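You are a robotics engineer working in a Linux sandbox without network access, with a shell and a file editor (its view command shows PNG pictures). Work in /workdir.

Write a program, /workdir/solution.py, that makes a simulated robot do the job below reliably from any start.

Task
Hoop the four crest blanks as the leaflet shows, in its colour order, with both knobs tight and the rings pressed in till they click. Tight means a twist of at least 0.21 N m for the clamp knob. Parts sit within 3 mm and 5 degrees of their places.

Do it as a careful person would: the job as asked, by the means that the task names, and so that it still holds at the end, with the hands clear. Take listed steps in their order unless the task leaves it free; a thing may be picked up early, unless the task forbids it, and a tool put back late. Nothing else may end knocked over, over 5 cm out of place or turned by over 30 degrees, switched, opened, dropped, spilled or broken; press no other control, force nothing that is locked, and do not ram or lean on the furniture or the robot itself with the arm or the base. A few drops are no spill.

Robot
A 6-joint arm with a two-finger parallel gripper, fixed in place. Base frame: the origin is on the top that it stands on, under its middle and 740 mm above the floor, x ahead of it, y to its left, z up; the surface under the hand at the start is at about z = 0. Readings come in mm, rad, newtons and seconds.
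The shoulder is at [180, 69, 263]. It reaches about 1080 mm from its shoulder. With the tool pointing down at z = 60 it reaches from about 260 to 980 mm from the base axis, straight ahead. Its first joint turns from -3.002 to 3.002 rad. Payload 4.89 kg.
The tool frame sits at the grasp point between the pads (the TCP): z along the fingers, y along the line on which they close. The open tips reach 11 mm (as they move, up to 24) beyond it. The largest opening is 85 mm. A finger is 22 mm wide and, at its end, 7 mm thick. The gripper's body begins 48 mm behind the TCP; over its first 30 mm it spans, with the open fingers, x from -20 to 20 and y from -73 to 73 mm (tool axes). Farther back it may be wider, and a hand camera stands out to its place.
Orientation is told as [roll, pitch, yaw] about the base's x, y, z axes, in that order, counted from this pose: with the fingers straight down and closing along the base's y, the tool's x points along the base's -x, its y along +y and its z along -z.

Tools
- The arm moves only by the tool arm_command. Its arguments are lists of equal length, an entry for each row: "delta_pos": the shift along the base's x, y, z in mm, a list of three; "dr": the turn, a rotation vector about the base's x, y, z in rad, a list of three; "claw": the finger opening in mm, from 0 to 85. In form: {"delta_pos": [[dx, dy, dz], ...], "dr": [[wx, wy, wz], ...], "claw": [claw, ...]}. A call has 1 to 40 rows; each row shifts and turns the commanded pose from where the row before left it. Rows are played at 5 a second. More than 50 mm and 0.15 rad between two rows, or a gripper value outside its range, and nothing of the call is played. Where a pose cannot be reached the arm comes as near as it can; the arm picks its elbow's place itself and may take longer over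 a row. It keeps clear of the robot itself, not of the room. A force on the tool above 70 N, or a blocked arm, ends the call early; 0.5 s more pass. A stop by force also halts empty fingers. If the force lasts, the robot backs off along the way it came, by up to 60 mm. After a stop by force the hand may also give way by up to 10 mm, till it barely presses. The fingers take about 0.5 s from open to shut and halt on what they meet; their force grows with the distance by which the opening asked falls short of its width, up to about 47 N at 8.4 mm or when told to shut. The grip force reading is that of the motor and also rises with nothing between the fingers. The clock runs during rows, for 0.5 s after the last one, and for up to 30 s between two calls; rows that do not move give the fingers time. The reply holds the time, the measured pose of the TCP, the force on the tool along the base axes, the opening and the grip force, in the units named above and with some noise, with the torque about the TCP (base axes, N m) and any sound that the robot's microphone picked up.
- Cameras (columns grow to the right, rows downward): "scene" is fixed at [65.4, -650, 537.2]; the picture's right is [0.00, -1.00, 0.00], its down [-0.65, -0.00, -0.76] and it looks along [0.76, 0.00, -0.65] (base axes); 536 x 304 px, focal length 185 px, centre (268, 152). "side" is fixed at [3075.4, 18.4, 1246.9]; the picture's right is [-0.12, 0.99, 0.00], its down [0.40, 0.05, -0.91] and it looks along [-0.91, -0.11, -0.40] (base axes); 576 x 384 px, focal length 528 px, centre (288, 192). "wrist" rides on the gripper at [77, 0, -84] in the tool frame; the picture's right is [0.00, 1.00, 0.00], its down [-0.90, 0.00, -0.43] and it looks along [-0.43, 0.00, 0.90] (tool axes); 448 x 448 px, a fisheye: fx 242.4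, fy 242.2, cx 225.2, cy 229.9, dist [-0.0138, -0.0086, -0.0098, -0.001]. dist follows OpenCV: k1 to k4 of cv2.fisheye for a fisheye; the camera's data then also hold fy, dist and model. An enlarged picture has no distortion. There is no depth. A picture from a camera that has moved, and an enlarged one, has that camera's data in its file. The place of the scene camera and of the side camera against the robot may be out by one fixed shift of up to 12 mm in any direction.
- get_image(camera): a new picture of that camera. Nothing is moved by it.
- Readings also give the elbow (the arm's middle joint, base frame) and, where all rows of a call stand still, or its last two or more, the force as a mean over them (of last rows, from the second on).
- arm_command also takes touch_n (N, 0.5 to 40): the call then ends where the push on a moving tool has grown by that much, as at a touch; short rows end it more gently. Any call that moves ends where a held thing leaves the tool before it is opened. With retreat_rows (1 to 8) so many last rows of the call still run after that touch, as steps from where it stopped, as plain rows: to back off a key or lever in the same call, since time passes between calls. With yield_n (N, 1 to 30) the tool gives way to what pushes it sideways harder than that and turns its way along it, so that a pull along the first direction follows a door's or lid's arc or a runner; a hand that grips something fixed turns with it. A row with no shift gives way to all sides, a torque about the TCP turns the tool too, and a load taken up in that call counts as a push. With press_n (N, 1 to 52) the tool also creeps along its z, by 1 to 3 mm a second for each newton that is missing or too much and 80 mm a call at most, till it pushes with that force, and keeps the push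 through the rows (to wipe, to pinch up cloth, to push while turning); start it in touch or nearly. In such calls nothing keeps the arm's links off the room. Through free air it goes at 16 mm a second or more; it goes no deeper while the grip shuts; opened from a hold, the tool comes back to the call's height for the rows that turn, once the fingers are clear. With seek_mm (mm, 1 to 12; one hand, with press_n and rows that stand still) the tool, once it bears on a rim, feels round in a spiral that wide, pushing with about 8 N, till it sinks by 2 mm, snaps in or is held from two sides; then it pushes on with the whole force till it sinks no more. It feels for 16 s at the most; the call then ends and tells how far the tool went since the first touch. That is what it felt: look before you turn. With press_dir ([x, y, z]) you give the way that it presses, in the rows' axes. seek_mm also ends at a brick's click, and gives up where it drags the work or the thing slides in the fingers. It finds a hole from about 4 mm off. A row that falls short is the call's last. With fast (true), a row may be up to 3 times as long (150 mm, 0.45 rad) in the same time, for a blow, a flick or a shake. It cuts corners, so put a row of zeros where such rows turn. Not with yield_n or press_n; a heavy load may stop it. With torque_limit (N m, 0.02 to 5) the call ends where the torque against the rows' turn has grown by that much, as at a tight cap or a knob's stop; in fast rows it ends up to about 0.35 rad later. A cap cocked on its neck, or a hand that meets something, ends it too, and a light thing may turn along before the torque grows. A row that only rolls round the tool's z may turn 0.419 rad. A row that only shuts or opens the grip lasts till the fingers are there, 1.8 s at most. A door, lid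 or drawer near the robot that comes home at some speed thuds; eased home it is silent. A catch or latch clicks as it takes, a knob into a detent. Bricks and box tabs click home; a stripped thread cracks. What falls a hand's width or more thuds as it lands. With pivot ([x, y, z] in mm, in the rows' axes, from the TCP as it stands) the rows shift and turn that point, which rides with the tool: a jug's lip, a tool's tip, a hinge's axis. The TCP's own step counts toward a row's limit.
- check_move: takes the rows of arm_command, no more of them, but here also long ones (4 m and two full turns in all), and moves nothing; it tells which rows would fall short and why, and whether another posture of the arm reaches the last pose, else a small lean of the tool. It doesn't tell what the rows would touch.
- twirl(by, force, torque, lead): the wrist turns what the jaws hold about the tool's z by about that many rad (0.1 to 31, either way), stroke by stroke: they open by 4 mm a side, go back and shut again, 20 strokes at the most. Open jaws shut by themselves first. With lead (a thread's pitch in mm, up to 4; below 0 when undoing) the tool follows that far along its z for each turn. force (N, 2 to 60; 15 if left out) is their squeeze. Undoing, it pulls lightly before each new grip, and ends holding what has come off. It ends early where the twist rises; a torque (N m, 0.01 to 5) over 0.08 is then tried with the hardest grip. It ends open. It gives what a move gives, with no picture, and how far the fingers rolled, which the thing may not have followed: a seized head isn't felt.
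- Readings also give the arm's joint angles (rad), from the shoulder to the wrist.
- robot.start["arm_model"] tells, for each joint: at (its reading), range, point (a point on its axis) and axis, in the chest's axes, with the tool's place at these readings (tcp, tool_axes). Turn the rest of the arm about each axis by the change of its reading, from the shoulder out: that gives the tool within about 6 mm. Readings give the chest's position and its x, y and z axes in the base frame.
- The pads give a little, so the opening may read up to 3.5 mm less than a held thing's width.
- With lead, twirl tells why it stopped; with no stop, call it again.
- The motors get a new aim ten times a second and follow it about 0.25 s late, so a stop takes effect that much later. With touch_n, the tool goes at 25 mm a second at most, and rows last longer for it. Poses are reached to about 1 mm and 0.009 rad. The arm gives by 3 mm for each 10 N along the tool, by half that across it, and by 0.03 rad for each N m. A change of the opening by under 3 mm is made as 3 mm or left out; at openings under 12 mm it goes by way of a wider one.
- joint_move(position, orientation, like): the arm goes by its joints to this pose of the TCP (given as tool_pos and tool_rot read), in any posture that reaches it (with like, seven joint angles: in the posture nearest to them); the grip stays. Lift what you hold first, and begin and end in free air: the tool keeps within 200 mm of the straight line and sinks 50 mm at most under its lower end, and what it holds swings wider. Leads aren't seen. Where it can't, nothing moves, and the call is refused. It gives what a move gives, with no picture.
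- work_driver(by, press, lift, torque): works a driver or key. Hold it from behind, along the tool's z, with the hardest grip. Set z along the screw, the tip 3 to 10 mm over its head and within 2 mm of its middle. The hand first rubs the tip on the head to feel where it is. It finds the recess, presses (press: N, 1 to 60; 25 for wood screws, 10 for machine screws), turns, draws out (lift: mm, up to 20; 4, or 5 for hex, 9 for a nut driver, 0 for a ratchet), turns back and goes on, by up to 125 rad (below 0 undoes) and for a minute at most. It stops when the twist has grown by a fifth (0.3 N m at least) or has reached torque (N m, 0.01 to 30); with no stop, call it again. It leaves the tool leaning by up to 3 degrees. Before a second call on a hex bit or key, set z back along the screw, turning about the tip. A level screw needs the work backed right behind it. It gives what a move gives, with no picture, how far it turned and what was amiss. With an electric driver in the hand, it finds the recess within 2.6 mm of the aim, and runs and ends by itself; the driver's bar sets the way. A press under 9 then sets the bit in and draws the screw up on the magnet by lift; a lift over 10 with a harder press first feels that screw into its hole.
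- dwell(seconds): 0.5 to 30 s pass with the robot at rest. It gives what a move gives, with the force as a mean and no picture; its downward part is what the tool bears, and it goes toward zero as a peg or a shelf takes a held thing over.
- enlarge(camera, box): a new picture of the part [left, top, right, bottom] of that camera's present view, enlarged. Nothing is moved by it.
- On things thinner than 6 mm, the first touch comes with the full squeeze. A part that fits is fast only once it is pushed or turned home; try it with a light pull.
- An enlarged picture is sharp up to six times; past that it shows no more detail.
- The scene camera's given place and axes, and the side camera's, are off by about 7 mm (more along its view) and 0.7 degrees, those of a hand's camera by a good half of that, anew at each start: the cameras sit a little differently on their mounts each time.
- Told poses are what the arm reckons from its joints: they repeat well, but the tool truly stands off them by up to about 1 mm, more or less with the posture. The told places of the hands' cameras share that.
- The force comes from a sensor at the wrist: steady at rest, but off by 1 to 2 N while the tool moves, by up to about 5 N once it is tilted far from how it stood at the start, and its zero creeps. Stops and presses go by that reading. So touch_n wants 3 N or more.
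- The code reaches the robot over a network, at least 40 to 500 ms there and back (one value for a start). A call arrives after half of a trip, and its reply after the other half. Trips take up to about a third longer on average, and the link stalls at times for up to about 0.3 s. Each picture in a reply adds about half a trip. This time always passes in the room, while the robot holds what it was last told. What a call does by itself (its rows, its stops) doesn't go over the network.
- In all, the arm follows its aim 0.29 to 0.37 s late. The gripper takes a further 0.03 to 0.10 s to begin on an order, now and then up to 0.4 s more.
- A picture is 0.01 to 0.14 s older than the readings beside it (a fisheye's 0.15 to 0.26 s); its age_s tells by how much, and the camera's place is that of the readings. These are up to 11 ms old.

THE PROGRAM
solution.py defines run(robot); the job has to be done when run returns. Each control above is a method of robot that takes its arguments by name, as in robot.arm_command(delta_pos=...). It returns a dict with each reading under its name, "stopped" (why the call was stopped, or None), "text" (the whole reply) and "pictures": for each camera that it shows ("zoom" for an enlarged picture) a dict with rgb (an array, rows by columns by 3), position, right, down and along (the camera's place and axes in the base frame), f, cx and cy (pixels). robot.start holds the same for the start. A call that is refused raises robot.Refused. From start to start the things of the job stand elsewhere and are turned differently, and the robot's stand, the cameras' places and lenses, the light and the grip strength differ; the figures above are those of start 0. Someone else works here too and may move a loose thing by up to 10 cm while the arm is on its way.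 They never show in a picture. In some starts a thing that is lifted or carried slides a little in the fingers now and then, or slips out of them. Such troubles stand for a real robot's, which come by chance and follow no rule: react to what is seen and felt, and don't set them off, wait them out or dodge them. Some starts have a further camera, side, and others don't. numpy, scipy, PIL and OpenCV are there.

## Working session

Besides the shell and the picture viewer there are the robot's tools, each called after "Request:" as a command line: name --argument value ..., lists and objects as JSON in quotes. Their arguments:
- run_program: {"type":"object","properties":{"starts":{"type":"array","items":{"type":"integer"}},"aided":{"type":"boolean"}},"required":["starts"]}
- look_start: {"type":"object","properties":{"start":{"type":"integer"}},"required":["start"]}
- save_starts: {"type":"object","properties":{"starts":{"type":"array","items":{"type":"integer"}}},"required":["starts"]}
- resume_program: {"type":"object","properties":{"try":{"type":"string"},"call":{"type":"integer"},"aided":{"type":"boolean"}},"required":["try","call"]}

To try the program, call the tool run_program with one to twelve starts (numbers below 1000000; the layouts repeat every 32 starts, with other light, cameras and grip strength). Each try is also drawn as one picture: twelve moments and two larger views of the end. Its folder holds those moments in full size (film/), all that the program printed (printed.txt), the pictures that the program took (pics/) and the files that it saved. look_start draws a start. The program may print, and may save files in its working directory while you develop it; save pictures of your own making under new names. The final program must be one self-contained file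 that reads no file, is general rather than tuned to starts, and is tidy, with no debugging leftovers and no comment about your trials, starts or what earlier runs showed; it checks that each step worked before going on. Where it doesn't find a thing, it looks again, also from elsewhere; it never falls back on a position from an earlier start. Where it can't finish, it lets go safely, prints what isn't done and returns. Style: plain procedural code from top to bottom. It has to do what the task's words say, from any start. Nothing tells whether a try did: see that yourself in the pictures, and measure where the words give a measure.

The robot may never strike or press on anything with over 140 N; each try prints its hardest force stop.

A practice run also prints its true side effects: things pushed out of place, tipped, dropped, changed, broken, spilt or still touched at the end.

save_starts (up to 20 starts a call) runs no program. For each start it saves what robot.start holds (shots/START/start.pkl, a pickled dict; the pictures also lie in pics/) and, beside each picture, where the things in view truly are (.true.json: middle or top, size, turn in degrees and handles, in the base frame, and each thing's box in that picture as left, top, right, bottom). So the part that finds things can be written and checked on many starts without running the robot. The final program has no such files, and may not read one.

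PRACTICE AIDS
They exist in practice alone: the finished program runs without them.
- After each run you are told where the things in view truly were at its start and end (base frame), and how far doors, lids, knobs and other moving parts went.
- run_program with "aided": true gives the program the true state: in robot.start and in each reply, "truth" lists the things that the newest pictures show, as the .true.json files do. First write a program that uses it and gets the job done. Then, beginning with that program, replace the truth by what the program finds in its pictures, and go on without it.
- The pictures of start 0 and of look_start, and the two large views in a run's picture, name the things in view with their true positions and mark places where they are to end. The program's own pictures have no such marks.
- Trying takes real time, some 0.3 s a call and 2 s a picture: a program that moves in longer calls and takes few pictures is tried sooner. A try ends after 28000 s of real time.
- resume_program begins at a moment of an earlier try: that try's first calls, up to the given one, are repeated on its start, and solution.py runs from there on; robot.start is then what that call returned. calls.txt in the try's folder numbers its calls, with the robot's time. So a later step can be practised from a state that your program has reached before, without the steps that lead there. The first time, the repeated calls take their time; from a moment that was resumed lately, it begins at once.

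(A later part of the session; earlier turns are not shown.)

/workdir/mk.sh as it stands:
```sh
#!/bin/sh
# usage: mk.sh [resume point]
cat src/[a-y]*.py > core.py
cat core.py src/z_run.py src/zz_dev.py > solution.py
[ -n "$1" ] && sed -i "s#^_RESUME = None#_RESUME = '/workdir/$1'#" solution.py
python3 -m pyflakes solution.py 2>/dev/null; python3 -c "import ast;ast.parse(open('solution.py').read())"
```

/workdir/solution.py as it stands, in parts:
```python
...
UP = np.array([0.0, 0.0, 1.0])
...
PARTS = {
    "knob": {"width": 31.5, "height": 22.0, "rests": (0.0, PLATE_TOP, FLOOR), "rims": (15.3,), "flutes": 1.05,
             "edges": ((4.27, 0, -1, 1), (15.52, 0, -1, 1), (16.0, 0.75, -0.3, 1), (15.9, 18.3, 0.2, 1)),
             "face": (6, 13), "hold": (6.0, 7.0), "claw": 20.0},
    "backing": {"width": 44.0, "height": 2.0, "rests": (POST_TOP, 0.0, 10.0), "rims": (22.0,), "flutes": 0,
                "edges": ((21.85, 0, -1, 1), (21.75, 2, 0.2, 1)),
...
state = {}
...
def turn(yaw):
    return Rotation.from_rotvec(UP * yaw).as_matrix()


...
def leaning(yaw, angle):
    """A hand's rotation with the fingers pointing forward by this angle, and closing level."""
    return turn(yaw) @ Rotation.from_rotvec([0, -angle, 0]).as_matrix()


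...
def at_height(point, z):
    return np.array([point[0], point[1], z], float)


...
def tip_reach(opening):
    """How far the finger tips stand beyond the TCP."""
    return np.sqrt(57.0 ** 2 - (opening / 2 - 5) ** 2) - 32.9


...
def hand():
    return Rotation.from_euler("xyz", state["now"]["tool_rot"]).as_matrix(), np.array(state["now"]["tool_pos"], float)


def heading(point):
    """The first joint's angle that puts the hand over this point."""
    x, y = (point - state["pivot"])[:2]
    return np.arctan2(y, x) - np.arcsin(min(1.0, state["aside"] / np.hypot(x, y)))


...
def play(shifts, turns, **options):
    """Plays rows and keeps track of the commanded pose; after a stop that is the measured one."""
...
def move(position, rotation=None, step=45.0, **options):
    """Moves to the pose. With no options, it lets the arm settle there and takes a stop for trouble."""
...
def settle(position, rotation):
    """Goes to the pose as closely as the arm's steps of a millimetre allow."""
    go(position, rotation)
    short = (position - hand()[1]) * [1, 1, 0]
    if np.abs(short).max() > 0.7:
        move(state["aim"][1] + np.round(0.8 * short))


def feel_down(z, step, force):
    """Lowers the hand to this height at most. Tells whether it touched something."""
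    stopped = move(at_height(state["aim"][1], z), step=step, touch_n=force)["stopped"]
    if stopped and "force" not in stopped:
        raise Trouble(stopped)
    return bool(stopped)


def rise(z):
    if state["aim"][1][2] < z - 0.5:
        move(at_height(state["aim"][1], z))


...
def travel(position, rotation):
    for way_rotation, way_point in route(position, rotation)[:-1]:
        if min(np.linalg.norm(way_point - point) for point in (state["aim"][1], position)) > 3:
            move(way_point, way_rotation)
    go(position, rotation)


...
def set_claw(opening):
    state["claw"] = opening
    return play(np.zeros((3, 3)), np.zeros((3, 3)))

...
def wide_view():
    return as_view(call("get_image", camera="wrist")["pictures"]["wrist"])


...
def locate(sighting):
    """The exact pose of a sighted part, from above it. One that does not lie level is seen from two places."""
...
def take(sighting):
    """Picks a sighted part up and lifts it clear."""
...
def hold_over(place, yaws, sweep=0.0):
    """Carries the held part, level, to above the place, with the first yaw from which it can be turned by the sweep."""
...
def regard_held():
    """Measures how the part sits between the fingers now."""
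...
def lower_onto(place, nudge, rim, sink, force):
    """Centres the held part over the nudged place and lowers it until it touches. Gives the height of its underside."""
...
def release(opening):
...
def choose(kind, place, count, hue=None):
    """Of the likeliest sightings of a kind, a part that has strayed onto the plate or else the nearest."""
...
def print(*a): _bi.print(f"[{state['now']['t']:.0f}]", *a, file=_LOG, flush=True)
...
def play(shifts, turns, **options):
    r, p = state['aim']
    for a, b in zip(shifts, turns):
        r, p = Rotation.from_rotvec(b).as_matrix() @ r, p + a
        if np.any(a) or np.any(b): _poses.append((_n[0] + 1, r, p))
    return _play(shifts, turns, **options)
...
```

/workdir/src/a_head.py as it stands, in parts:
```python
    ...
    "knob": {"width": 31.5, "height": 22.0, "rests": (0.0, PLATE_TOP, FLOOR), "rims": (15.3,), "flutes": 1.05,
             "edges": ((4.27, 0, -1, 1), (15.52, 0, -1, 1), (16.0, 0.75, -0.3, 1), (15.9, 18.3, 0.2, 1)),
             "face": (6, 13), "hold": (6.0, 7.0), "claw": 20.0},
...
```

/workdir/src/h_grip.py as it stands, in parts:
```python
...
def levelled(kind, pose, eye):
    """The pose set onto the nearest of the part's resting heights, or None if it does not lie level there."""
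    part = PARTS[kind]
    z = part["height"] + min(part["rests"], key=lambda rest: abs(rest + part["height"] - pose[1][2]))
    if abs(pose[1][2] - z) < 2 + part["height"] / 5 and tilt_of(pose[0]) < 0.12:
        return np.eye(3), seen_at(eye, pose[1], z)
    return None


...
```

```bash
cd /workdir && python3 - <<'E'
p='src/a_head.py'; s=open(p).read()
s=s.replace('''((4.27, 0, -1, 1), (15.52, 0, -1, 1), (16.0, 0.75, -0.3, 1), (15.9, 18.3, 0.2, 1))''','''((4.27, 0, -1, 1), (15.5, 0, -1, -0.3), (15.5, 0, 0.25, 1), (16.0, 0.75, -0.3, 1), (15.9, 18, 0.2, 1))''')
open(p,'w').write(s)
p='src/h_grip.py'; s=open(p).read()
s=s.replace('''< 2 + part["height"] / 5 and''','''< 2.2 + part["height"] / 12 and''')
open(p,'w').write(s)
E
./mk.sh; grep enlarge runs/024_start45/calls.log | awk '$1>150' | cut -d' ' -f1 | tr '\n' ' '; echo; grep enlarge runs/024_start46/calls.log | awk '$1>400' | cut -d' ' -f1 | tr '\n' ' '; python3 show.py 024_start45 155 157 178 181 183 204 && cp v/a.png v/b.png; awk '$2>1268 && $2<1281' runs/024_start46/calls.log | cut -c1-200
```

```text
152 155 157 175 179 181 203 207 209 229 233 235 255 259 261 282 286 288 
405 426 429 431 449 452 469 472 489 492 509 512 430 1269.0 arm_c  [33.7, -29.9, 13.5] 54.0 > [636.3, 37.1, 86.8] [-0.002, -0.002, -0.726] F [-1.34, -0.39, -0.47] Tz 0.0 w 54.5 0.0 
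433 1272.9 arm_c  [-29.7, 25.0, -11.6] 54.0 > [606.9, 62.1, 75.5] [-0.035, 0.398, -0.888] F [-0.22, -0.23, -0.36] Tz -0.08 w 54.5 0.1 
434 1274.4 arm_c  [0.0, 0.0, -28.5] 54.0 > [606.5, 62.1, 46.5] [-0.035, 0.398, -0.888] F [-0.13, -0.29, -0.7] Tz -0.09 w 54.5 0.0 
435 1276.9 arm_c {'touch_n': 4} [0.0, 0.0, -20.0] 54.0 > [606.8, 62.0, 27.4] [-0.035, 0.398, -0.888] F [0.0, 0.0, 0.8] Tz -0.08 w 54.5 0.6 
436 1278.9 arm_c  [0.0, 0.0, 0.0] 40.0 > [607.4, 61.3, 29.2] [-0.038, 0.398, -0.887] F [0.41, -2.9, 6.25] Tz -0.04 w 40.8 1.1 
437 1280.6 arm_c  [0.0, 0.0, 48.5] 40.0 > [606.7, 62.2, 75.1] [-0.033, 0.4, -0.887] F [-0.54, -0.34, -0.42] Tz -0.1 w 40.3 0.0 
```

View /workdir/v/b.png

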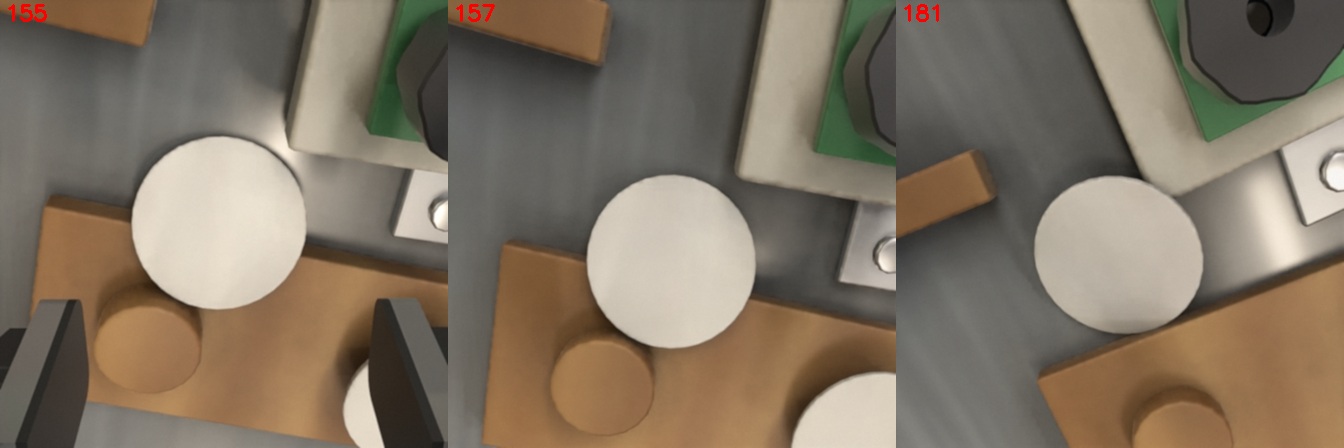

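```bash
cd /workdir && ls runs/021_start14/ | grep point | tr '\n' ' '; grep "STEP backing 1" runs/021_start14/log.txt; cat > ex6.py <<'E'

def _near(p):
    wide_view()
    t = min((t for t in _truth[0] if 'centre' in t), key=lambda t: np.linalg.norm(np.array(t['centre']) - p))
    return f"{t['name']} {t['centre']} tilt {t['tilt']}"
def lay_disc(kind, index):
    for kind, spot_ in (("backing", np.array([560.0, -130, 0])), ("blank", np.array([660.0, -100, 0]))):
        part = PARTS[kind]
        take(choose(kind, spot_, 4))
        hold_over(spot_, [heading(spot_)])
        regard_held()
        lower_onto(spot_, np.zeros(3), 4, 6, 3)
        release(50.0)
        rise(75)
        for opening, lift in ((54, 1.8), (54, 0), (48, 0), (48, -1), (54, -1), (48, 1)):
            state["claw"] = 54.0
            travel(at_height(spot_, 75), turn(heading(spot_)))
            pose = locate({"kind": kind, "top": at_height(spot_, part["height"])})
            spot_ = at_height(pose[1], 0)
            state["claw"] = float(opening)
            settle(at_height(spot_, 28), turn(heading(spot_)))
            feel_down(15, 1.0, 4)
            z = hand()[1][2]
            if lift:
                move(state["aim"][1] + UP * lift)
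            r = set_claw(40.0)
            line = f"PINCH {kind} open {opening} lift {lift} touch z {z:.1f} tip {z - tip_reach(opening):.1f} then z {hand()[1][2]:.1f} F {r.get('mean force')} w {r['width']} ff {r['finger_force']}"
            r = move(hand()[1] + UP * 25, step=10.0, touch_n=30)
            print(line, "lifted w", r["width"], r["stopped"], _near(spot_))
            feel_down(15, 2.0, 4)
            set_claw(54.0)
            rise(75)
        for push in (0, 1, 2):
            state["claw"] = 54.0
            travel(at_height(spot_, 75), turn(heading(spot_)))
            spot_ = at_height(locate({"kind": kind, "top": at_height(spot_, part["height"])})[1], 0)
            state["claw"] = 14.0
            settle(at_height(spot_, 33), turn(heading(spot_)))
            feel_down(15, 1.0, 4)
            r = play([-UP * push, 0 * UP, 0 * UP], np.zeros((3, 3)))
            f = r.get("mean force")
            r = move(state["aim"][1] + [10, 0, 0], step=3.0, touch_n=20)
            rise(75)
            print("DRAG", kind, push, f, r["ft_force"], spot_, _near(spot_))
            spot_ = spot_ + [5, 0, 0]
    raise ValueError("end of experiment")
E
./mk.sh runs/021_start14/point_$(grep "STEP backing 1" runs/021_start14/log.txt | awk '{print $NF}').pkl && cat ex6.py >> solution.py
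```

```text
point_0.pkl point_114.pkl point_122.pkl point_143.pkl point_162.pkl point_184.pkl point_205.pkl point_227.pkl point_248.pkl point_269.pkl point_289.pkl point_29.pkl point_315.pkl point_339.pkl point_364.pkl point_49.pkl point_80.pkl [494] STEP backing 1 122
```

Request:
resume_program --try "021_start14" --call 122 --aided true

```text
start 14: the program ran to its end; ended at 852 s after 214 calls; force stops 1, the hardest at 70 N; side effects: none; picture: runs/025_start14/film.png
truly, at the start (base frame, mm): crest frame middle [556.0, 257.0, 20.0], turned -143.0 degrees; backing disc middle [494.0, -128.0, 20.0], turned 58.0 degrees; crest blank middle [750.0, 484.0, 21.0], turned 41.0 degrees; backing disc middle [431.0, -88.0, 20.0], turned 58.0 degrees; crest blank middle [850.0, 372.0, 21.0], turned 41.0 degrees; backing disc middle [368.0, -48.0, 20.0], turned 58.0 degrees; crest blank middle [701.0, 540.0, 21.0], turned 41.0 degrees; backing disc middle [304.0, -8.0, 20.0], turned 58.0 degrees; crest blank middle [800.0, 428.0, 21.0], turned 41.0 degrees; clamp knob middle [656.0, 44.0, 11.0], turned 138.0 degrees; clamp knob middle [952.0, 409.0, 11.0], turned -122.0 degrees; hoop ring middle [580.0, 11.0, 7.0], turned -63.0 degrees; hoop ring middle [750.0, 1.0, 7.0], turned -7.0 degrees; hoop ring middle [721.0, 115.0, 7.0], turned -122.0 degrees; hoop ring middle [760.0, 199.0, 7.0], turned -140.0 degrees; backing board middle [399.0, -68.0, 10.0], turned 58.0 degrees
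truly, at the end (base frame, mm): crest frame middle [619.0, 160.0, 20.0], turned 45.0 degrees; backing disc middle [579.0, -131.0, 1.0], turned 62.0 degrees; crest blank middle [750.0, 484.0, 21.0], turned 41.0 degrees; backing disc middle [431.0, -88.0, 20.0], turned 58.0 degrees; crest blank middle [677.0, -98.0, 2.0], turned 4.0 degrees; backing disc middle [368.0, -48.0, 20.0], turned 58.0 degrees; crest blank middle [701.0, 540.0, 21.0], turned 41.0 degrees; backing disc middle [304.0, -8.0, 20.0], turned 58.0 degrees; crest blank middle [800.0, 428.0, 21.0], turned 41.0 degrees; clamp knob middle [491.0, 49.0, 28.0], turned 153.0 degrees; clamp knob middle [729.0, 287.0, 28.0], turned -105.0 degrees; hoop ring middle [580.0, 11.0, 7.0], turned -63.0 degrees; hoop ring middle [750.0, 1.0, 7.0], turned -7.0 degrees; hoop ring middle [721.0, 115.0, 7.0], turned -122.0 degrees; hoop ring middle [760.0, 199.0, 7.0], turned -140.0 degrees; backing board middle [399.0, -68.0, 10.0], turned 58.0 degrees
```

```bash
cd /workdir; grep "PINCH\|DRAG\|TROUBLE\|Error\|Stopped" runs/025_start14/log.txt | cut -c1-260
```

```text
[531] PINCH backing open 54 lift 1.8 touch z 20.3 tip 0.6 then z 24.2 F [-1.25, 0.12, 5.62] w 39.9 ff 0.8 lifted w 39.5 None backing disc [559.0, -130.0, 1.0] tilt 0
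[549] PINCH backing open 54 lift 0 touch z 20.3 tip 0.6 then z 24.0 F [0.08, 1.29, 9.17] w 38.8 ff 7.5 lifted w 39.9 stopped in row 2: the held thing left the tool; the commanded pose is now the measured one backing disc [559.0, -131.0, 1.0] tilt 0
[566] PINCH backing open 48 lift 0 touch z 21.6 tip 0.8 then z 24.4 F [-2.56, 1.14, 8.75] w 39.9 ff 0.0 lifted w 40.7 None backing disc [558.0, -131.0, 1.0] tilt 0
[585] PINCH backing open 48 lift -1 touch z 21.5 tip 0.7 then z 24.0 F [-1.73, 0.58, 9.65] w 40.3 ff 1.1 lifted w 39.9 None backing disc [559.0, -131.0, 1.0] tilt 0
[604] PINCH backing open 54 lift -1 touch z 20.3 tip 0.6 then z 24.0 F [-1.93, 1.17, 11.65] w 40.3 ff 5.0 lifted w 39.1 stopped in row 2: the held thing left the tool; the commanded pose is now the measured one backing disc [559.0, -130.0, 1.0] tilt 0
[622] PINCH backing open 48 lift 1 touch z 21.2 tip 0.4 then z 24.2 F [-1.16, 0.31, 5.5] w 40.7 ff 0.8 lifted w 40.3 None backing disc [559.0, -131.0, 1.0] tilt 0
[641] DRAG backing 0 [-0.08, -0.31, 0.83] [-0.2, -0.3, 0.5] [ 560.32 -129.96    0.  ] backing disc [559.0, -131.0, 1.0] tilt 0
[653] DRAG backing 1 [-0.64, -0.17, 2.97] [-1.6, -0.4, 2.9] [ 560.26 -130.05    0.  ] backing disc [569.0, -131.0, 1.0] tilt 0
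[664] DRAG backing 2 [-1.51, 0.22, 5.39] [-2.3, -0.4, 6.1] [ 569.91 -129.79    0.  ] backing disc [579.0, -131.0, 1.0] tilt 0
[709] PINCH blank open 54 lift 1.8 touch z 20.4 tip 0.7 then z 22.4 F [0.03, -0.15, 0.34] w 43.7 ff 11.7 lifted w 43.7 None crest blank [659.0, -100.0, 26.0] tilt 0
[727] PINCH blank open 54 lift 0 touch z 20.6 tip 0.9 then z 22.2 F [-1.38, 0.36, 5.01] w 43.7 ff 11.2 lifted w 43.7 None crest blank [659.0, -100.0, 26.0] tilt 0
[746] PINCH blank open 48 lift 0 touch z 21.5 tip 0.7 then z 22.2 F [-0.39, 0.5, 2.49] w 43.7 ff 11.3 lifted w 43.7 None crest blank [658.0, -99.0, 26.0] tilt 0
[767] PINCH blank open 48 lift -1 touch z 21.5 tip 0.7 then z 22.1 F [-1.2, -0.14, 5.01] w 43.7 ff 10.9 lifted w 43.7 None crest blank [658.0, -99.0, 27.0] tilt 0
[787] PINCH blank open 54 lift -1 touch z 20.5 tip 0.8 then z 22.2 F [-1.74, 0.38, 7.45] w 43.7 ff 14.6 lifted w 43.7 None crest blank [658.0, -99.0, 26.0] tilt 0
[808] PINCH blank open 48 lift 1 touch z 21.4 tip 0.6 then z 22.4 F [-0.52, -0.33, 0.34] w 43.7 ff 11.9 lifted w 43.7 None crest blank [659.0, -98.0, 26.0] tilt 0
[827] DRAG blank 0 [-0.17, -0.46, 0.97] [-0.6, -0.4, 0.4] [659.97 -97.02   0.  ] crest blank [660.0, -98.0, 2.0] tilt 0
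[838] DRAG blank 1 [-1.03, -0.17, 3.25] [-1.8, -0.3, 3.3] [660.49 -96.97   0.  ] crest blank [668.0, -98.0, 2.0] tilt 0
[850] DRAG blank 2 [-1.62, 0.27, 5.0] [-2.9, -0.8, 5.2] [668.64 -96.96   0.  ] crest blank [677.0, -98.0, 2.0] tilt 0
    raise ValueError("end of experiment")
ValueError: end of experiment
[850] Stopped: end of experiment
```

```bash
cd /workdir; grep -B2 -A2 "hardest\|70 N" runs/025_start14/calls.log | cut -c1-330 | head; cat > ex6.py <<'E'

def _near(p):
    wide_view()
    t = min((t for t in _truth[0] if 'centre' in t), key=lambda t: np.linalg.norm(np.array(t['centre']) - p))
    return f"{t['name']} {t['centre']} tilt {t['tilt']}"
def lay_disc(kind, index):
    for kind, spot_ in (("backing", np.array([560.0, -130, 0])),):
        part = PARTS[kind]
        take(choose(kind, spot_, 4))
        hold_over(spot_, [heading(spot_)])
        regard_held()
        lower_onto(spot_, np.zeros(3), 4, 6, 3)
        release(50.0)
        rise(75)
        for opening, claw, push, lean in ((47, 43, 0, 0), (47, 42, 1, 0), (47, 43, 3, 0), (47, 41, 6, 0), (47, 43, 6, 0), (47, 40, 10, 0),
                                          (47, 41, 1, 0.1), (47, 41, 1, 0.3), (47, 42, 4, 0.2), (47, 41, 1, 0.5), (47, 41, 4, -0.2)):
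            state["claw"] = 54.0
            travel(at_height(spot_, 75), turn(heading(spot_)))
            pose = locate({"kind": kind, "top": at_height(spot_, part["height"])})
            spot_ = at_height(pose[1], 0)
            state["claw"] = float(opening)
            rotation = leaning(heading(spot_), lean)
            settle(spot_ + 7 * UP - rotation @ [-9 * np.sign(lean), 0, -tip_reach(opening)], rotation)
            feel_down(12, 1.0, 4)
            z = hand()[1][2]
            r = play([-UP * push, 0 * UP, 0 * UP], np.zeros((3, 3)))
            f = r.get("mean force")
            r = set_claw(float(claw))
            line = f"PINCH open {opening} claw {claw} push {push} lean {lean} touch z {z:.1f} F {f} then z {hand()[1][2]:.1f} F {r.get('mean force')} w {r['width']} ff {r['finger_force']}"
            r = play([UP * 3] * 12, np.zeros((12, 3)))
            print(line, "lifted w", r["width"], r["finger_force"], _near(spot_))
            feel_down(15, 2.0, 4)
            move(hand()[1] + UP * 2)
            set_claw(54.0)
            rise(75)
    raise ValueError("end of experiment")
E
./mk.sh runs/021_start14/point_122.pkl && cat ex6.py >> solution.py
```

```text
162 559.8 arm_c  [-0.7, -1.6, -47.0] 48.0 > [559.4, -130.0, 28.0] [0.002, -0.002, -0.516] F [0.35, -0.35, 0.09] Tz 0.01 w 47.9 0.0 
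163 562.6 arm_c {'touch_n': 4} [0.0, 0.0, -13.0] 48.0 > [559.2, -130.2, 21.6] [0.0, -0.002, -0.516] F [-0.1, -0.2, 1.2] Tz 0.01 w 47.9 0.0 stopped in row 10: the force on the tool changed by as much as was asked; the commanded pose now lies on the r
164 563.6 arm_c  [0.0, 0.0, 0.0] 40.0 > [559.2, -130.3, 24.4] [0.0, 0.0, -0.516] F [-2.56, 1.14, 8.75] Tz 0.0 w 39.9 0.0 stops so far: 1, the hardest at 70 N stopped in row 1: the force on the tool passed its limit at 70 N (the readings are from after the stop); the c
165 566.0 arm_c {'touch_n': 30} [0.0, 0.0, 25.0] 40.0 > [559.1, -130.5, 47.7] [-0.002, 0.0, -0.516] F [-0.1, -0.4, 0.0] Tz -0.01 w 40.7 0.0 stops so far: 1, the hardest at 70 N
166 get_image {'camera': 'wrist'} 
167 570.0 arm_c {'touch_n': 4} [0.0, 0.0, -34.4] 40.0 > [559.1, -130.2, 24.4] [-0.002, 0.0, -0.516] F [-0.2, -0.4, 0.7] Tz 0.0 w 40.7 0.6 stops so far: 1, the hardest at 70 N stopped in row 14: the force on the tool changed by as much as was asked; the commanded pose now lies on the r
168 571.6 arm_c  [0.0, 0.0, 0.0] 54.0 > [559.1, -130.3, 24.4] [-0.002, 0.0, -0.516] F [-0.13, -0.36, 0.31] Tz 0.01 w 54.0 0.1 stops so far: 1, the hardest at 70 N
169 573.2 arm_c  [0.0, 0.0, 50.6] 54.0 > [559.4, -130.4, 75.2] [-0.002, 0.0, -0.516] F [-0.5, -0.17, 0.66] Tz -0.01 w 54.0 0.1 stops so far: 1, the hardest at 70 N
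170 574.7 arm_c  [0.8, -0.2, 0.0] 54.0 > [560.1, -130.1, 75.0] [-0.002, 0.0, -0.516] F [-0.27, -0.16, 0.11] Tz -0.01 w 54.0 0.1 stops so far: 1, the hardest at 70 N
171 enlarge {'camera': 'wrist', 'box': [155, 162, 293, 301]} 
```

Request:
resume_program --try "021_start14" --call 122 --aided true

```text
start 14: the program ran to its end; ended at 766 s after 150 calls; force stops 1, the hardest at 70 N; side effects: none; picture: runs/026_start14/film.png
truly, at the start (base frame, mm): crest frame middle [556.0, 257.0, 20.0], turned -143.0 degrees; backing disc middle [494.0, -128.0, 20.0], turned 58.0 degrees; crest blank middle [750.0, 484.0, 21.0], turned 41.0 degrees; backing disc middle [431.0, -88.0, 20.0], turned 58.0 degrees; crest blank middle [850.0, 372.0, 21.0], turned 41.0 degrees; backing disc middle [368.0, -48.0, 20.0], turned 58.0 degrees; crest blank middle [701.0, 540.0, 21.0], turned 41.0 degrees; backing disc middle [304.0, -8.0, 20.0], turned 58.0 degrees; crest blank middle [800.0, 428.0, 21.0], turned 41.0 degrees; clamp knob middle [656.0, 44.0, 11.0], turned 138.0 degrees; clamp knob middle [952.0, 409.0, 11.0], turned -122.0 degrees; hoop ring middle [580.0, 11.0, 7.0], turned -63.0 degrees; hoop ring middle [750.0, 1.0, 7.0], turned -7.0 degrees; hoop ring middle [721.0, 115.0, 7.0], turned -122.0 degrees; hoop ring middle [760.0, 199.0, 7.0], turned -140.0 degrees; backing board middle [399.0, -68.0, 10.0], turned 58.0 degrees
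truly, at the end (base frame, mm): crest frame middle [619.0, 160.0, 20.0], turned 45.0 degrees; backing disc middle [563.0, -124.0, 1.0], turned 64.0 degrees; crest blank middle [750.0, 484.0, 21.0], turned 41.0 degrees; backing disc middle [431.0, -88.0, 20.0], turned 58.0 degrees; crest blank middle [850.0, 372.0, 21.0], turned 41.0 degrees; backing disc middle [368.0, -48.0, 20.0], turned 58.0 degrees; crest blank middle [701.0, 540.0, 21.0], turned 41.0 degrees; backing disc middle [304.0, -8.0, 20.0], turned 58.0 degrees; crest blank middle [800.0, 428.0, 21.0], turned 41.0 degrees; clamp knob middle [491.0, 49.0, 28.0], turned 153.0 degrees; clamp knob middle [729.0, 287.0, 28.0], turned -105.0 degrees; hoop ring middle [580.0, 11.0, 7.0], turned -63.0 degrees; hoop ring middle [750.0, 1.0, 7.0], turned -7.0 degrees; hoop ring middle [721.0, 115.0, 7.0], turned -122.0 degrees; hoop ring middle [760.0, 199.0, 7.0], turned -140.0 degrees; backing board middle [399.0, -68.0, 10.0], turned 58.0 degrees
```

```bash
cd /workdir; grep "PINCH\|DRAG\|TROUBLE\|Error\|Stopped" runs/026_start14/log.txt | cut -c1-260
```

```text
[533] PINCH open 47 claw 43 push 0 lean 0 touch z 21.7 F [-0.19, -0.55, 0.88] then z 24.4 F [-1.75, 0.38, 6.74] w 39.5 ff 0.0 lifted w 43.7 0.0 backing disc [559.0, -131.0, 1.0] tilt 0
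[556] PINCH open 47 claw 42 push 1 lean 0 touch z 21.7 F [-0.61, 0.08, 3.17] then z 22.7 F [-0.82, -0.29, 5.52] w 42.9 ff 3.7 lifted w 41.4 0.0 backing disc [560.0, -129.0, 1.0] tilt 0
[579] PINCH open 47 claw 43 push 3 lean 0 touch z 21.7 F [-2.14, 0.61, 8.58] then z 23.5 F [-2.83, 1.35, 12.49] w 42.2 ff 3.2 lifted w 44.5 0.1 backing disc [561.0, -128.0, 1.0] tilt 0
[601] PINCH open 47 claw 41 push 6 lean 0 touch z 21.7 F [-3.5, 2.94, 17.21] then z 23.8 F [-3.05, 2.45, 21.01] w 40.7 ff 5.5 lifted w 39.1 0.1 backing disc [561.0, -128.0, 1.0] tilt 0
[621] PINCH open 47 claw 43 push 6 lean 0 touch z 21.5 F [-3.17, 1.45, 17.76] then z 22.5 F [-4.08, 1.49, 19.85] w 42.9 ff 3.1 lifted w 42.2 0.1 backing disc [562.0, -128.0, 1.0] tilt 0
[643] PINCH open 47 claw 40 push 10 lean 0 touch z 21.4 F [-6.44, 3.95, 27.86] then z 23.8 F [-5.54, 3.2, 31.09] w 39.1 ff 12.6 lifted w 39.9 0.0 backing disc [562.0, -126.0, 1.0] tilt 0
[662] PINCH open 47 claw 41 push 1 lean 0.1 touch z 22.7 F [-1.03, -0.38, 3.29] then z 23.2 F [-1.56, -0.08, 5.98] w 43.7 ff 18.1 lifted w 43.7 18.3 backing disc [562.0, -126.0, 35.0] tilt 0
[685] PINCH open 47 claw 41 push 1 lean 0.3 touch z 23.8 F [-1.69, -1.07, 3.41] then z 24.5 F [-2.0, -0.36, 5.57] w 43.7 ff 17.2 lifted w 43.7 17.2 backing disc [563.0, -125.0, 35.0] tilt 0
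[708] PINCH open 47 claw 42 push 4 lean 0.2 touch z 23.3 F [-3.0, -0.12, 10.75] then z 23.8 F [-3.27, 0.3, 12.85] w 43.7 ff 5.8 lifted w 43.7 5.0 backing disc [563.0, -125.0, 32.0] tilt 0
[732] PINCH open 47 claw 41 push 1 lean 0.5 touch z 24.3 F [-2.22, -1.71, 3.43] then z 24.8 F [-2.45, -1.19, 5.6] w 43.7 ff 18.9 lifted w 43.7 18.8 backing disc [562.0, -124.0, 35.0] tilt 0
[755] PINCH open 47 claw 41 push 4 lean -0.2 touch z 23.4 F [-2.95, 1.54, 11.38] then z 24.0 F [-2.75, 1.84, 12.21] w 43.3 ff 16.4 lifted w 43.3 19.3 backing disc [562.0, -124.0, 33.0] tilt 0
    raise ValueError("end of experiment")
ValueError: end of experiment
[764] Stopped: end of experiment
```

```bash
cd /workdir; grep -h -B1 "found near" runs/024_start4*/log.txt runs/021_start10/log.txt | grep measure | cut -c1-110 | awk '!s[$3 int(substr($0,index($0,"contrast")+15,7)/3) $5]++' | head -50; grep -h -A1 "TRUTH tilted back" runs/024_start46/log.txt | head -0; grep "measure backing" runs/024_start46/log.txt | sed -n '/\[1251\]/p' | cut -c1-110
```

```text
[174]   measure knob score 0.68 share 0.50 contrast 0.54 [ 339.47 -763.12   44.32] [ 0.29 -0.13 -0.  ]
[646]   measure backing score 0.65 share 0.71 contrast 0.82 [ 460.36 -762.18   23.29] [-0.01  0.01  0.  ]
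[646]   measure backing score 0.76 share 0.61 contrast 0.70 [ 316.94 -703.77   13.85] [ 0.2  -0.27 -0.  ]
[646]   measure backing score 0.83 share 1.00 contrast 0.79 [ 386.47 -758.21   23.47] [-0.02  0.01 -0.  ]
[721]   measure backing score 0.64 share 0.69 contrast 0.81 [ 459.97 -761.94   23.15] [-0.01  0.    0.  ]
[721]   measure backing score 0.78 share 0.63 contrast 0.71 [ 316.51 -703.36   13.14] [ 0.19 -0.25  0.  ]
[721]   measure backing score 0.82 share 1.00 contrast 0.79 [ 385.99 -757.82   23.6 ] [-0.02  0.01 -0.  ]
[793]   measure backing score 0.63 share 0.68 contrast 0.82 [ 460.14 -762.17   23.01] [-0.01  0.   -0.  ]
[793]   measure backing score 0.79 share 0.65 contrast 0.71 [ 316.63 -703.61   13.  ] [ 0.2  -0.26  0.  ]
[259]   measure knob score 0.68 share 0.48 contrast 0.60 [521.18 -33.99  23.75] [ 0.03  0.02 -0.  ]
[716]   measure knob score 0.67 share 0.54 contrast 0.57 [730.91 286.25  48.43] [0.01 0.   0.  ]
[792]   measure knob score 0.71 share 0.55 contrast 0.57 [730.56 285.9   51.17] [-0.14 -0.01 -0.  ]
[1142]   measure backing score 0.67 share 0.70 contrast 0.55 [545.39  87.9   12.79] [0.22 0.09 0.  ]
[1142]   measure backing score 0.78 share 0.85 contrast 0.68 [579.49  40.63  21.09] [-0.15 -0.06 -0.  ]
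[1251]   measure backing score 0.69 share 0.69 contrast 0.64 [602.51  67.47  15.29] [ 0.35  0.3  -0.  ]
[1251]   measure backing score 0.72 share 0.84 contrast 0.60 [594.76 135.59  17.72] [-0.02  0.33 -0.  ]
[1251]   measure backing score 0.72 share 0.70 contrast 0.60 [549.4   88.27  23.56] [-0.09  0.09 -0.  ]
[1312]   measure backing score 0.65 share 0.47 contrast 0.53 [594.92 128.05  33.82] [-0.03 -0.09  0.  ]
[1312]   measure backing score 0.66 share 0.56 contrast 0.55 [549.24  87.22  23.48] [-0.09  0.08  0.  ]
[1312]   measure backing score 0.79 share 0.88 contrast 0.66 [612.73  56.49   6.8 ] [-0.03 -0.01  0.  ]
[1367]   measure backing score 0.62 share 0.51 contrast 0.53 [596.4  125.63  40.73] [-0.07  0.11  0.  ]
[1367]   measure backing score 0.64 share 0.53 contrast 0.55 [547.76  87.68  19.94] [-0.02  0.05  0.  ]
[1367]   measure backing score 0.80 share 0.88 contrast 0.67 [613.21  56.37   7.18] [-0.03 -0.01  0.  ]
[1423]   measure backing score 0.61 share 0.46 contrast 0.52 [596.52 125.2   40.84] [-0.06  0.11  0.  ]
[1478]   measure backing score 0.63 share 0.51 contrast 0.53 [549.41  87.05  22.77] [-0.04  0.05  0.  ]
[829]   measure backing score 0.68 share 0.56 contrast 0.64 [ 451.14 -230.57   10.43] [-0.05  0.01 -0.  ]
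[829]   measure backing score 0.78 share 0.77 contrast 0.70 [306.48 -51.62  22.83] [ 0.01  0.02 -0.  ]
[1251]   measure backing score 0.25 share 0.27 contrast 0.26 [554.78   1.72  32.09] [0.24 0.26 0.  ]
[1251]   measure backing score 0.41 share 0.40 contrast 0.64 [742.17 185.02  49.61] [ 0.04 -0.21  0.  ]
[1251]   measure backing score 0.53 share 0.38 contrast 0.48 [687.36 232.38  24.12] [0.35 0.08 0.  ]
[1251]   measure backing score 0.47 share 0.31 contrast 0.44 [637.87 179.61  31.13] [ 0.25  0.42 -0.  ]
[1251]   measure backing score 0.53 share 0.30 contrast 0.46 [686.1  229.74  26.35] [0.22 0.22 0.  ]
[1251]   measure backing score 0.52 share 0.34 contrast 0.43 [638.84 176.88  47.49] [-0.27 -0.05 -0.  ]
[1251]   measure backing score 0.56 share 0.48 contrast 0.55 [456.54  36.03 -28.54] [-0.48  0.4   0.  ]
[1251]   measure backing score 0.55 share 0.34 contrast 0.51 [709.45 112.85  36.4 ] [-0.11  0.21  0.  ]
[1251]   measure backing score 0.54 share 0.30 contrast 0.51 [593.51  23.75  41.15] [ 0.13 -0.26  0.  ]
[1251]   measure backing score 0.69 share 0.69 contrast 0.64 [602.51  67.47  15.29] [ 0.35  0.3  -0.  ]
[1251]   measure backing score 0.72 share 0.84 contrast 0.60 [594.76 135.59  17.72] [-0.02  0.33 -0.  ]
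[1251]   measure backing score 0.72 share 0.70 contrast 0.60 [549.4   88.27  23.56] [-0.09  0.09 -0.  ]
```

```bash
cd /workdir && for r in 019_start2 019_start9 020_start41 021_start10; do echo == $r; grep -n "left the tool" runs/$r/calls.log | cut -d: -f1 | while read n; do if sed -n ${n}p runs/$r/calls.log | grep -qv " 32.0 >\| 18.0 >\| 4.0 >"; then sed -n "$((n-5)),$((n))p" runs/$r/calls.log | grep arm_c | cut -c1-175 | sed 's/ F \[.*Tz [-0-9.]*//'; fi; done; done; grep -l "left the tool" runs/01[0-7]*/calls.log
```

```text
== 019_start2
569 1327.3 arm_c {'touch_n': 4} [0.0, 0.0, -20.0] 62.0 > [218.5, -202.9, 33.7] [-0.002, 0.148, -1.449] w 61.6 0.0 
570 1329.6 arm_c  [0.0, 0.0, 0.0] 44.0 > [218.5, -203.3, 34.6] [0.002, 0.147, -1.449] w 51.4 30.1 
571 1331.1 arm_c  [0.0, 0.0, 52.0] 44.0 > [218.2, -203.1, 86.1] [-0.002, 0.152, -1.449] w 51.4 30.2 
573 1332.9 arm_c  [81.5, -104.6, 0.0] 44.0 > [299.7, -307.4, 86.0] [-0.002, 0.152, -1.45] w 51.4 30.6 
574 1336.7 arm_c  [322.2, 469.8, -6.8] 44.0 > [617.7, 88.4, 80.1] [0.002, 0.152, 0.557] w 43.0 0.0 stopped in row 16: the held thing left the tool;
== 019_start9
55 109.6 arm_c  [0.0, 0.0, -19.8] 41.5 > [664.2, 421.0, 55.0] [-0.003, -0.03, 0.426] w 41.1 0.2 
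56 111.9 arm_c {'touch_n': 4} [0.0, 0.0, -20.0] 41.5 > [664.5, 420.8, 34.9] [-0.003, -0.028, 0.426] w 41.1 0.1 
57 113.3 arm_c  [0.0, 0.0, 0.0] 20.0 > [664.4, 420.8, 35.0] [-0.003, -0.028, 0.426] w 31.2 43.5 
58 114.6 arm_c  [0.0, 0.0, 41.6] 20.0 > [664.4, 420.8, 76.1] [-0.003, -0.028, 0.426] w 30.7 42.3 
60 117.2 arm_c  [52.7, -105.6, 0.0] 20.0 > [717.5, 314.7, 76.3] [0.001, 0.005, 1.562] w 20.3 0.0 stopped in row 11: the held thing left the tool
== 020_start41
365 847.7 arm_c  [-0.2, 0.4, -27.9] 62.0 > [307.9, 456.6, 47.2] [0.0, 0.002, 0.808] w 62.1 0.1 
366 850.0 arm_c {'touch_n': 4} [0.0, 0.0, -20.0] 62.0 > [308.1, 456.8, 27.0] [0.0, 0.002, 0.808] w 62.1 0.0 
367 852.4 arm_c  [0.0, 0.0, 0.0] 44.0 > [308.1, 456.8, 27.1] [0.0, 0.002, 0.808] w 52.5 38.9 
368 853.9 arm_c  [0.0, 0.0, 45.0] 44.0 > [308.0, 456.4, 72.3] [0.0, 0.002, 0.808] w 52.5 38.4 
370 855.3 arm_c  [141.1, -131.6, 0.0] 44.0 > [383.7, 398.4, 71.8] [0.0, 0.004, 0.415] w 44.7 0.1 stopped in row 4: the held thing left the tool; th
== 021_start10
42 84.0 arm_c  [-2.5, -0.7, -63.9] 40.0 > [584.1, -87.6, 61.8] [-0.044, -0.007, 1.548] w 40.3 0.1 
43 86.7 arm_c {'touch_n': 5} [0.0, 0.0, -22.0] 40.0 > [584.5, -87.6, 40.4] [-0.044, -0.007, 1.548] w 40.3 0.0 
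44 88.4 arm_c  [0.0, 0.0, 0.0] 15.0 > [584.5, -87.6, 40.5] [-0.045, -0.007, 1.548] w 28.5 38.6 
45 89.9 arm_c  [0.0, 0.0, 29.3] 15.0 > [584.5, -87.8, 69.8] [-0.043, -0.007, 1.548] w 28.5 37.7 
46 91.9 arm_c  [-33.8, -176.8, -1.4] 15.0 > [550.4, -264.7, 68.0] [0.004, 0.0, 1.548] w 15.7 0.1 stopped in row 7: the held thing left the tool; 
runs/014_start11/calls.log
```

```bash
cd /workdir && cat mk.sh && wc -l src/*.py
```

```text
#!/bin/sh
# usage: mk.sh [resume point]
cat src/[a-y]*.py > core.py
cat core.py src/z_run.py src/zz_dev.py > solution.py
[ -n "$1" ] && sed -i "s#^_RESUME = None#_RESUME = '/workdir/$1'#" solution.py
python3 -m pyflakes solution.py 2>/dev/null; python3 -c "import ast;ast.parse(open('solution.py').read())"
   57 src/a_head.py
   68 src/b_geom.py
  223 src/c_move.py
  104 src/d1_pic.py
  183 src/d2_fit.py
   65 src/e_survey.py
  100 src/f_parts.py
   49 src/g_leaflet.py
  256 src/h_grip.py
  243 src/i_steps.py
   21 src/z_dev0.py
   21 src/z_dev1.py
   60 src/z_run.py
   64 src/zz_dev.py
 1514 total
```

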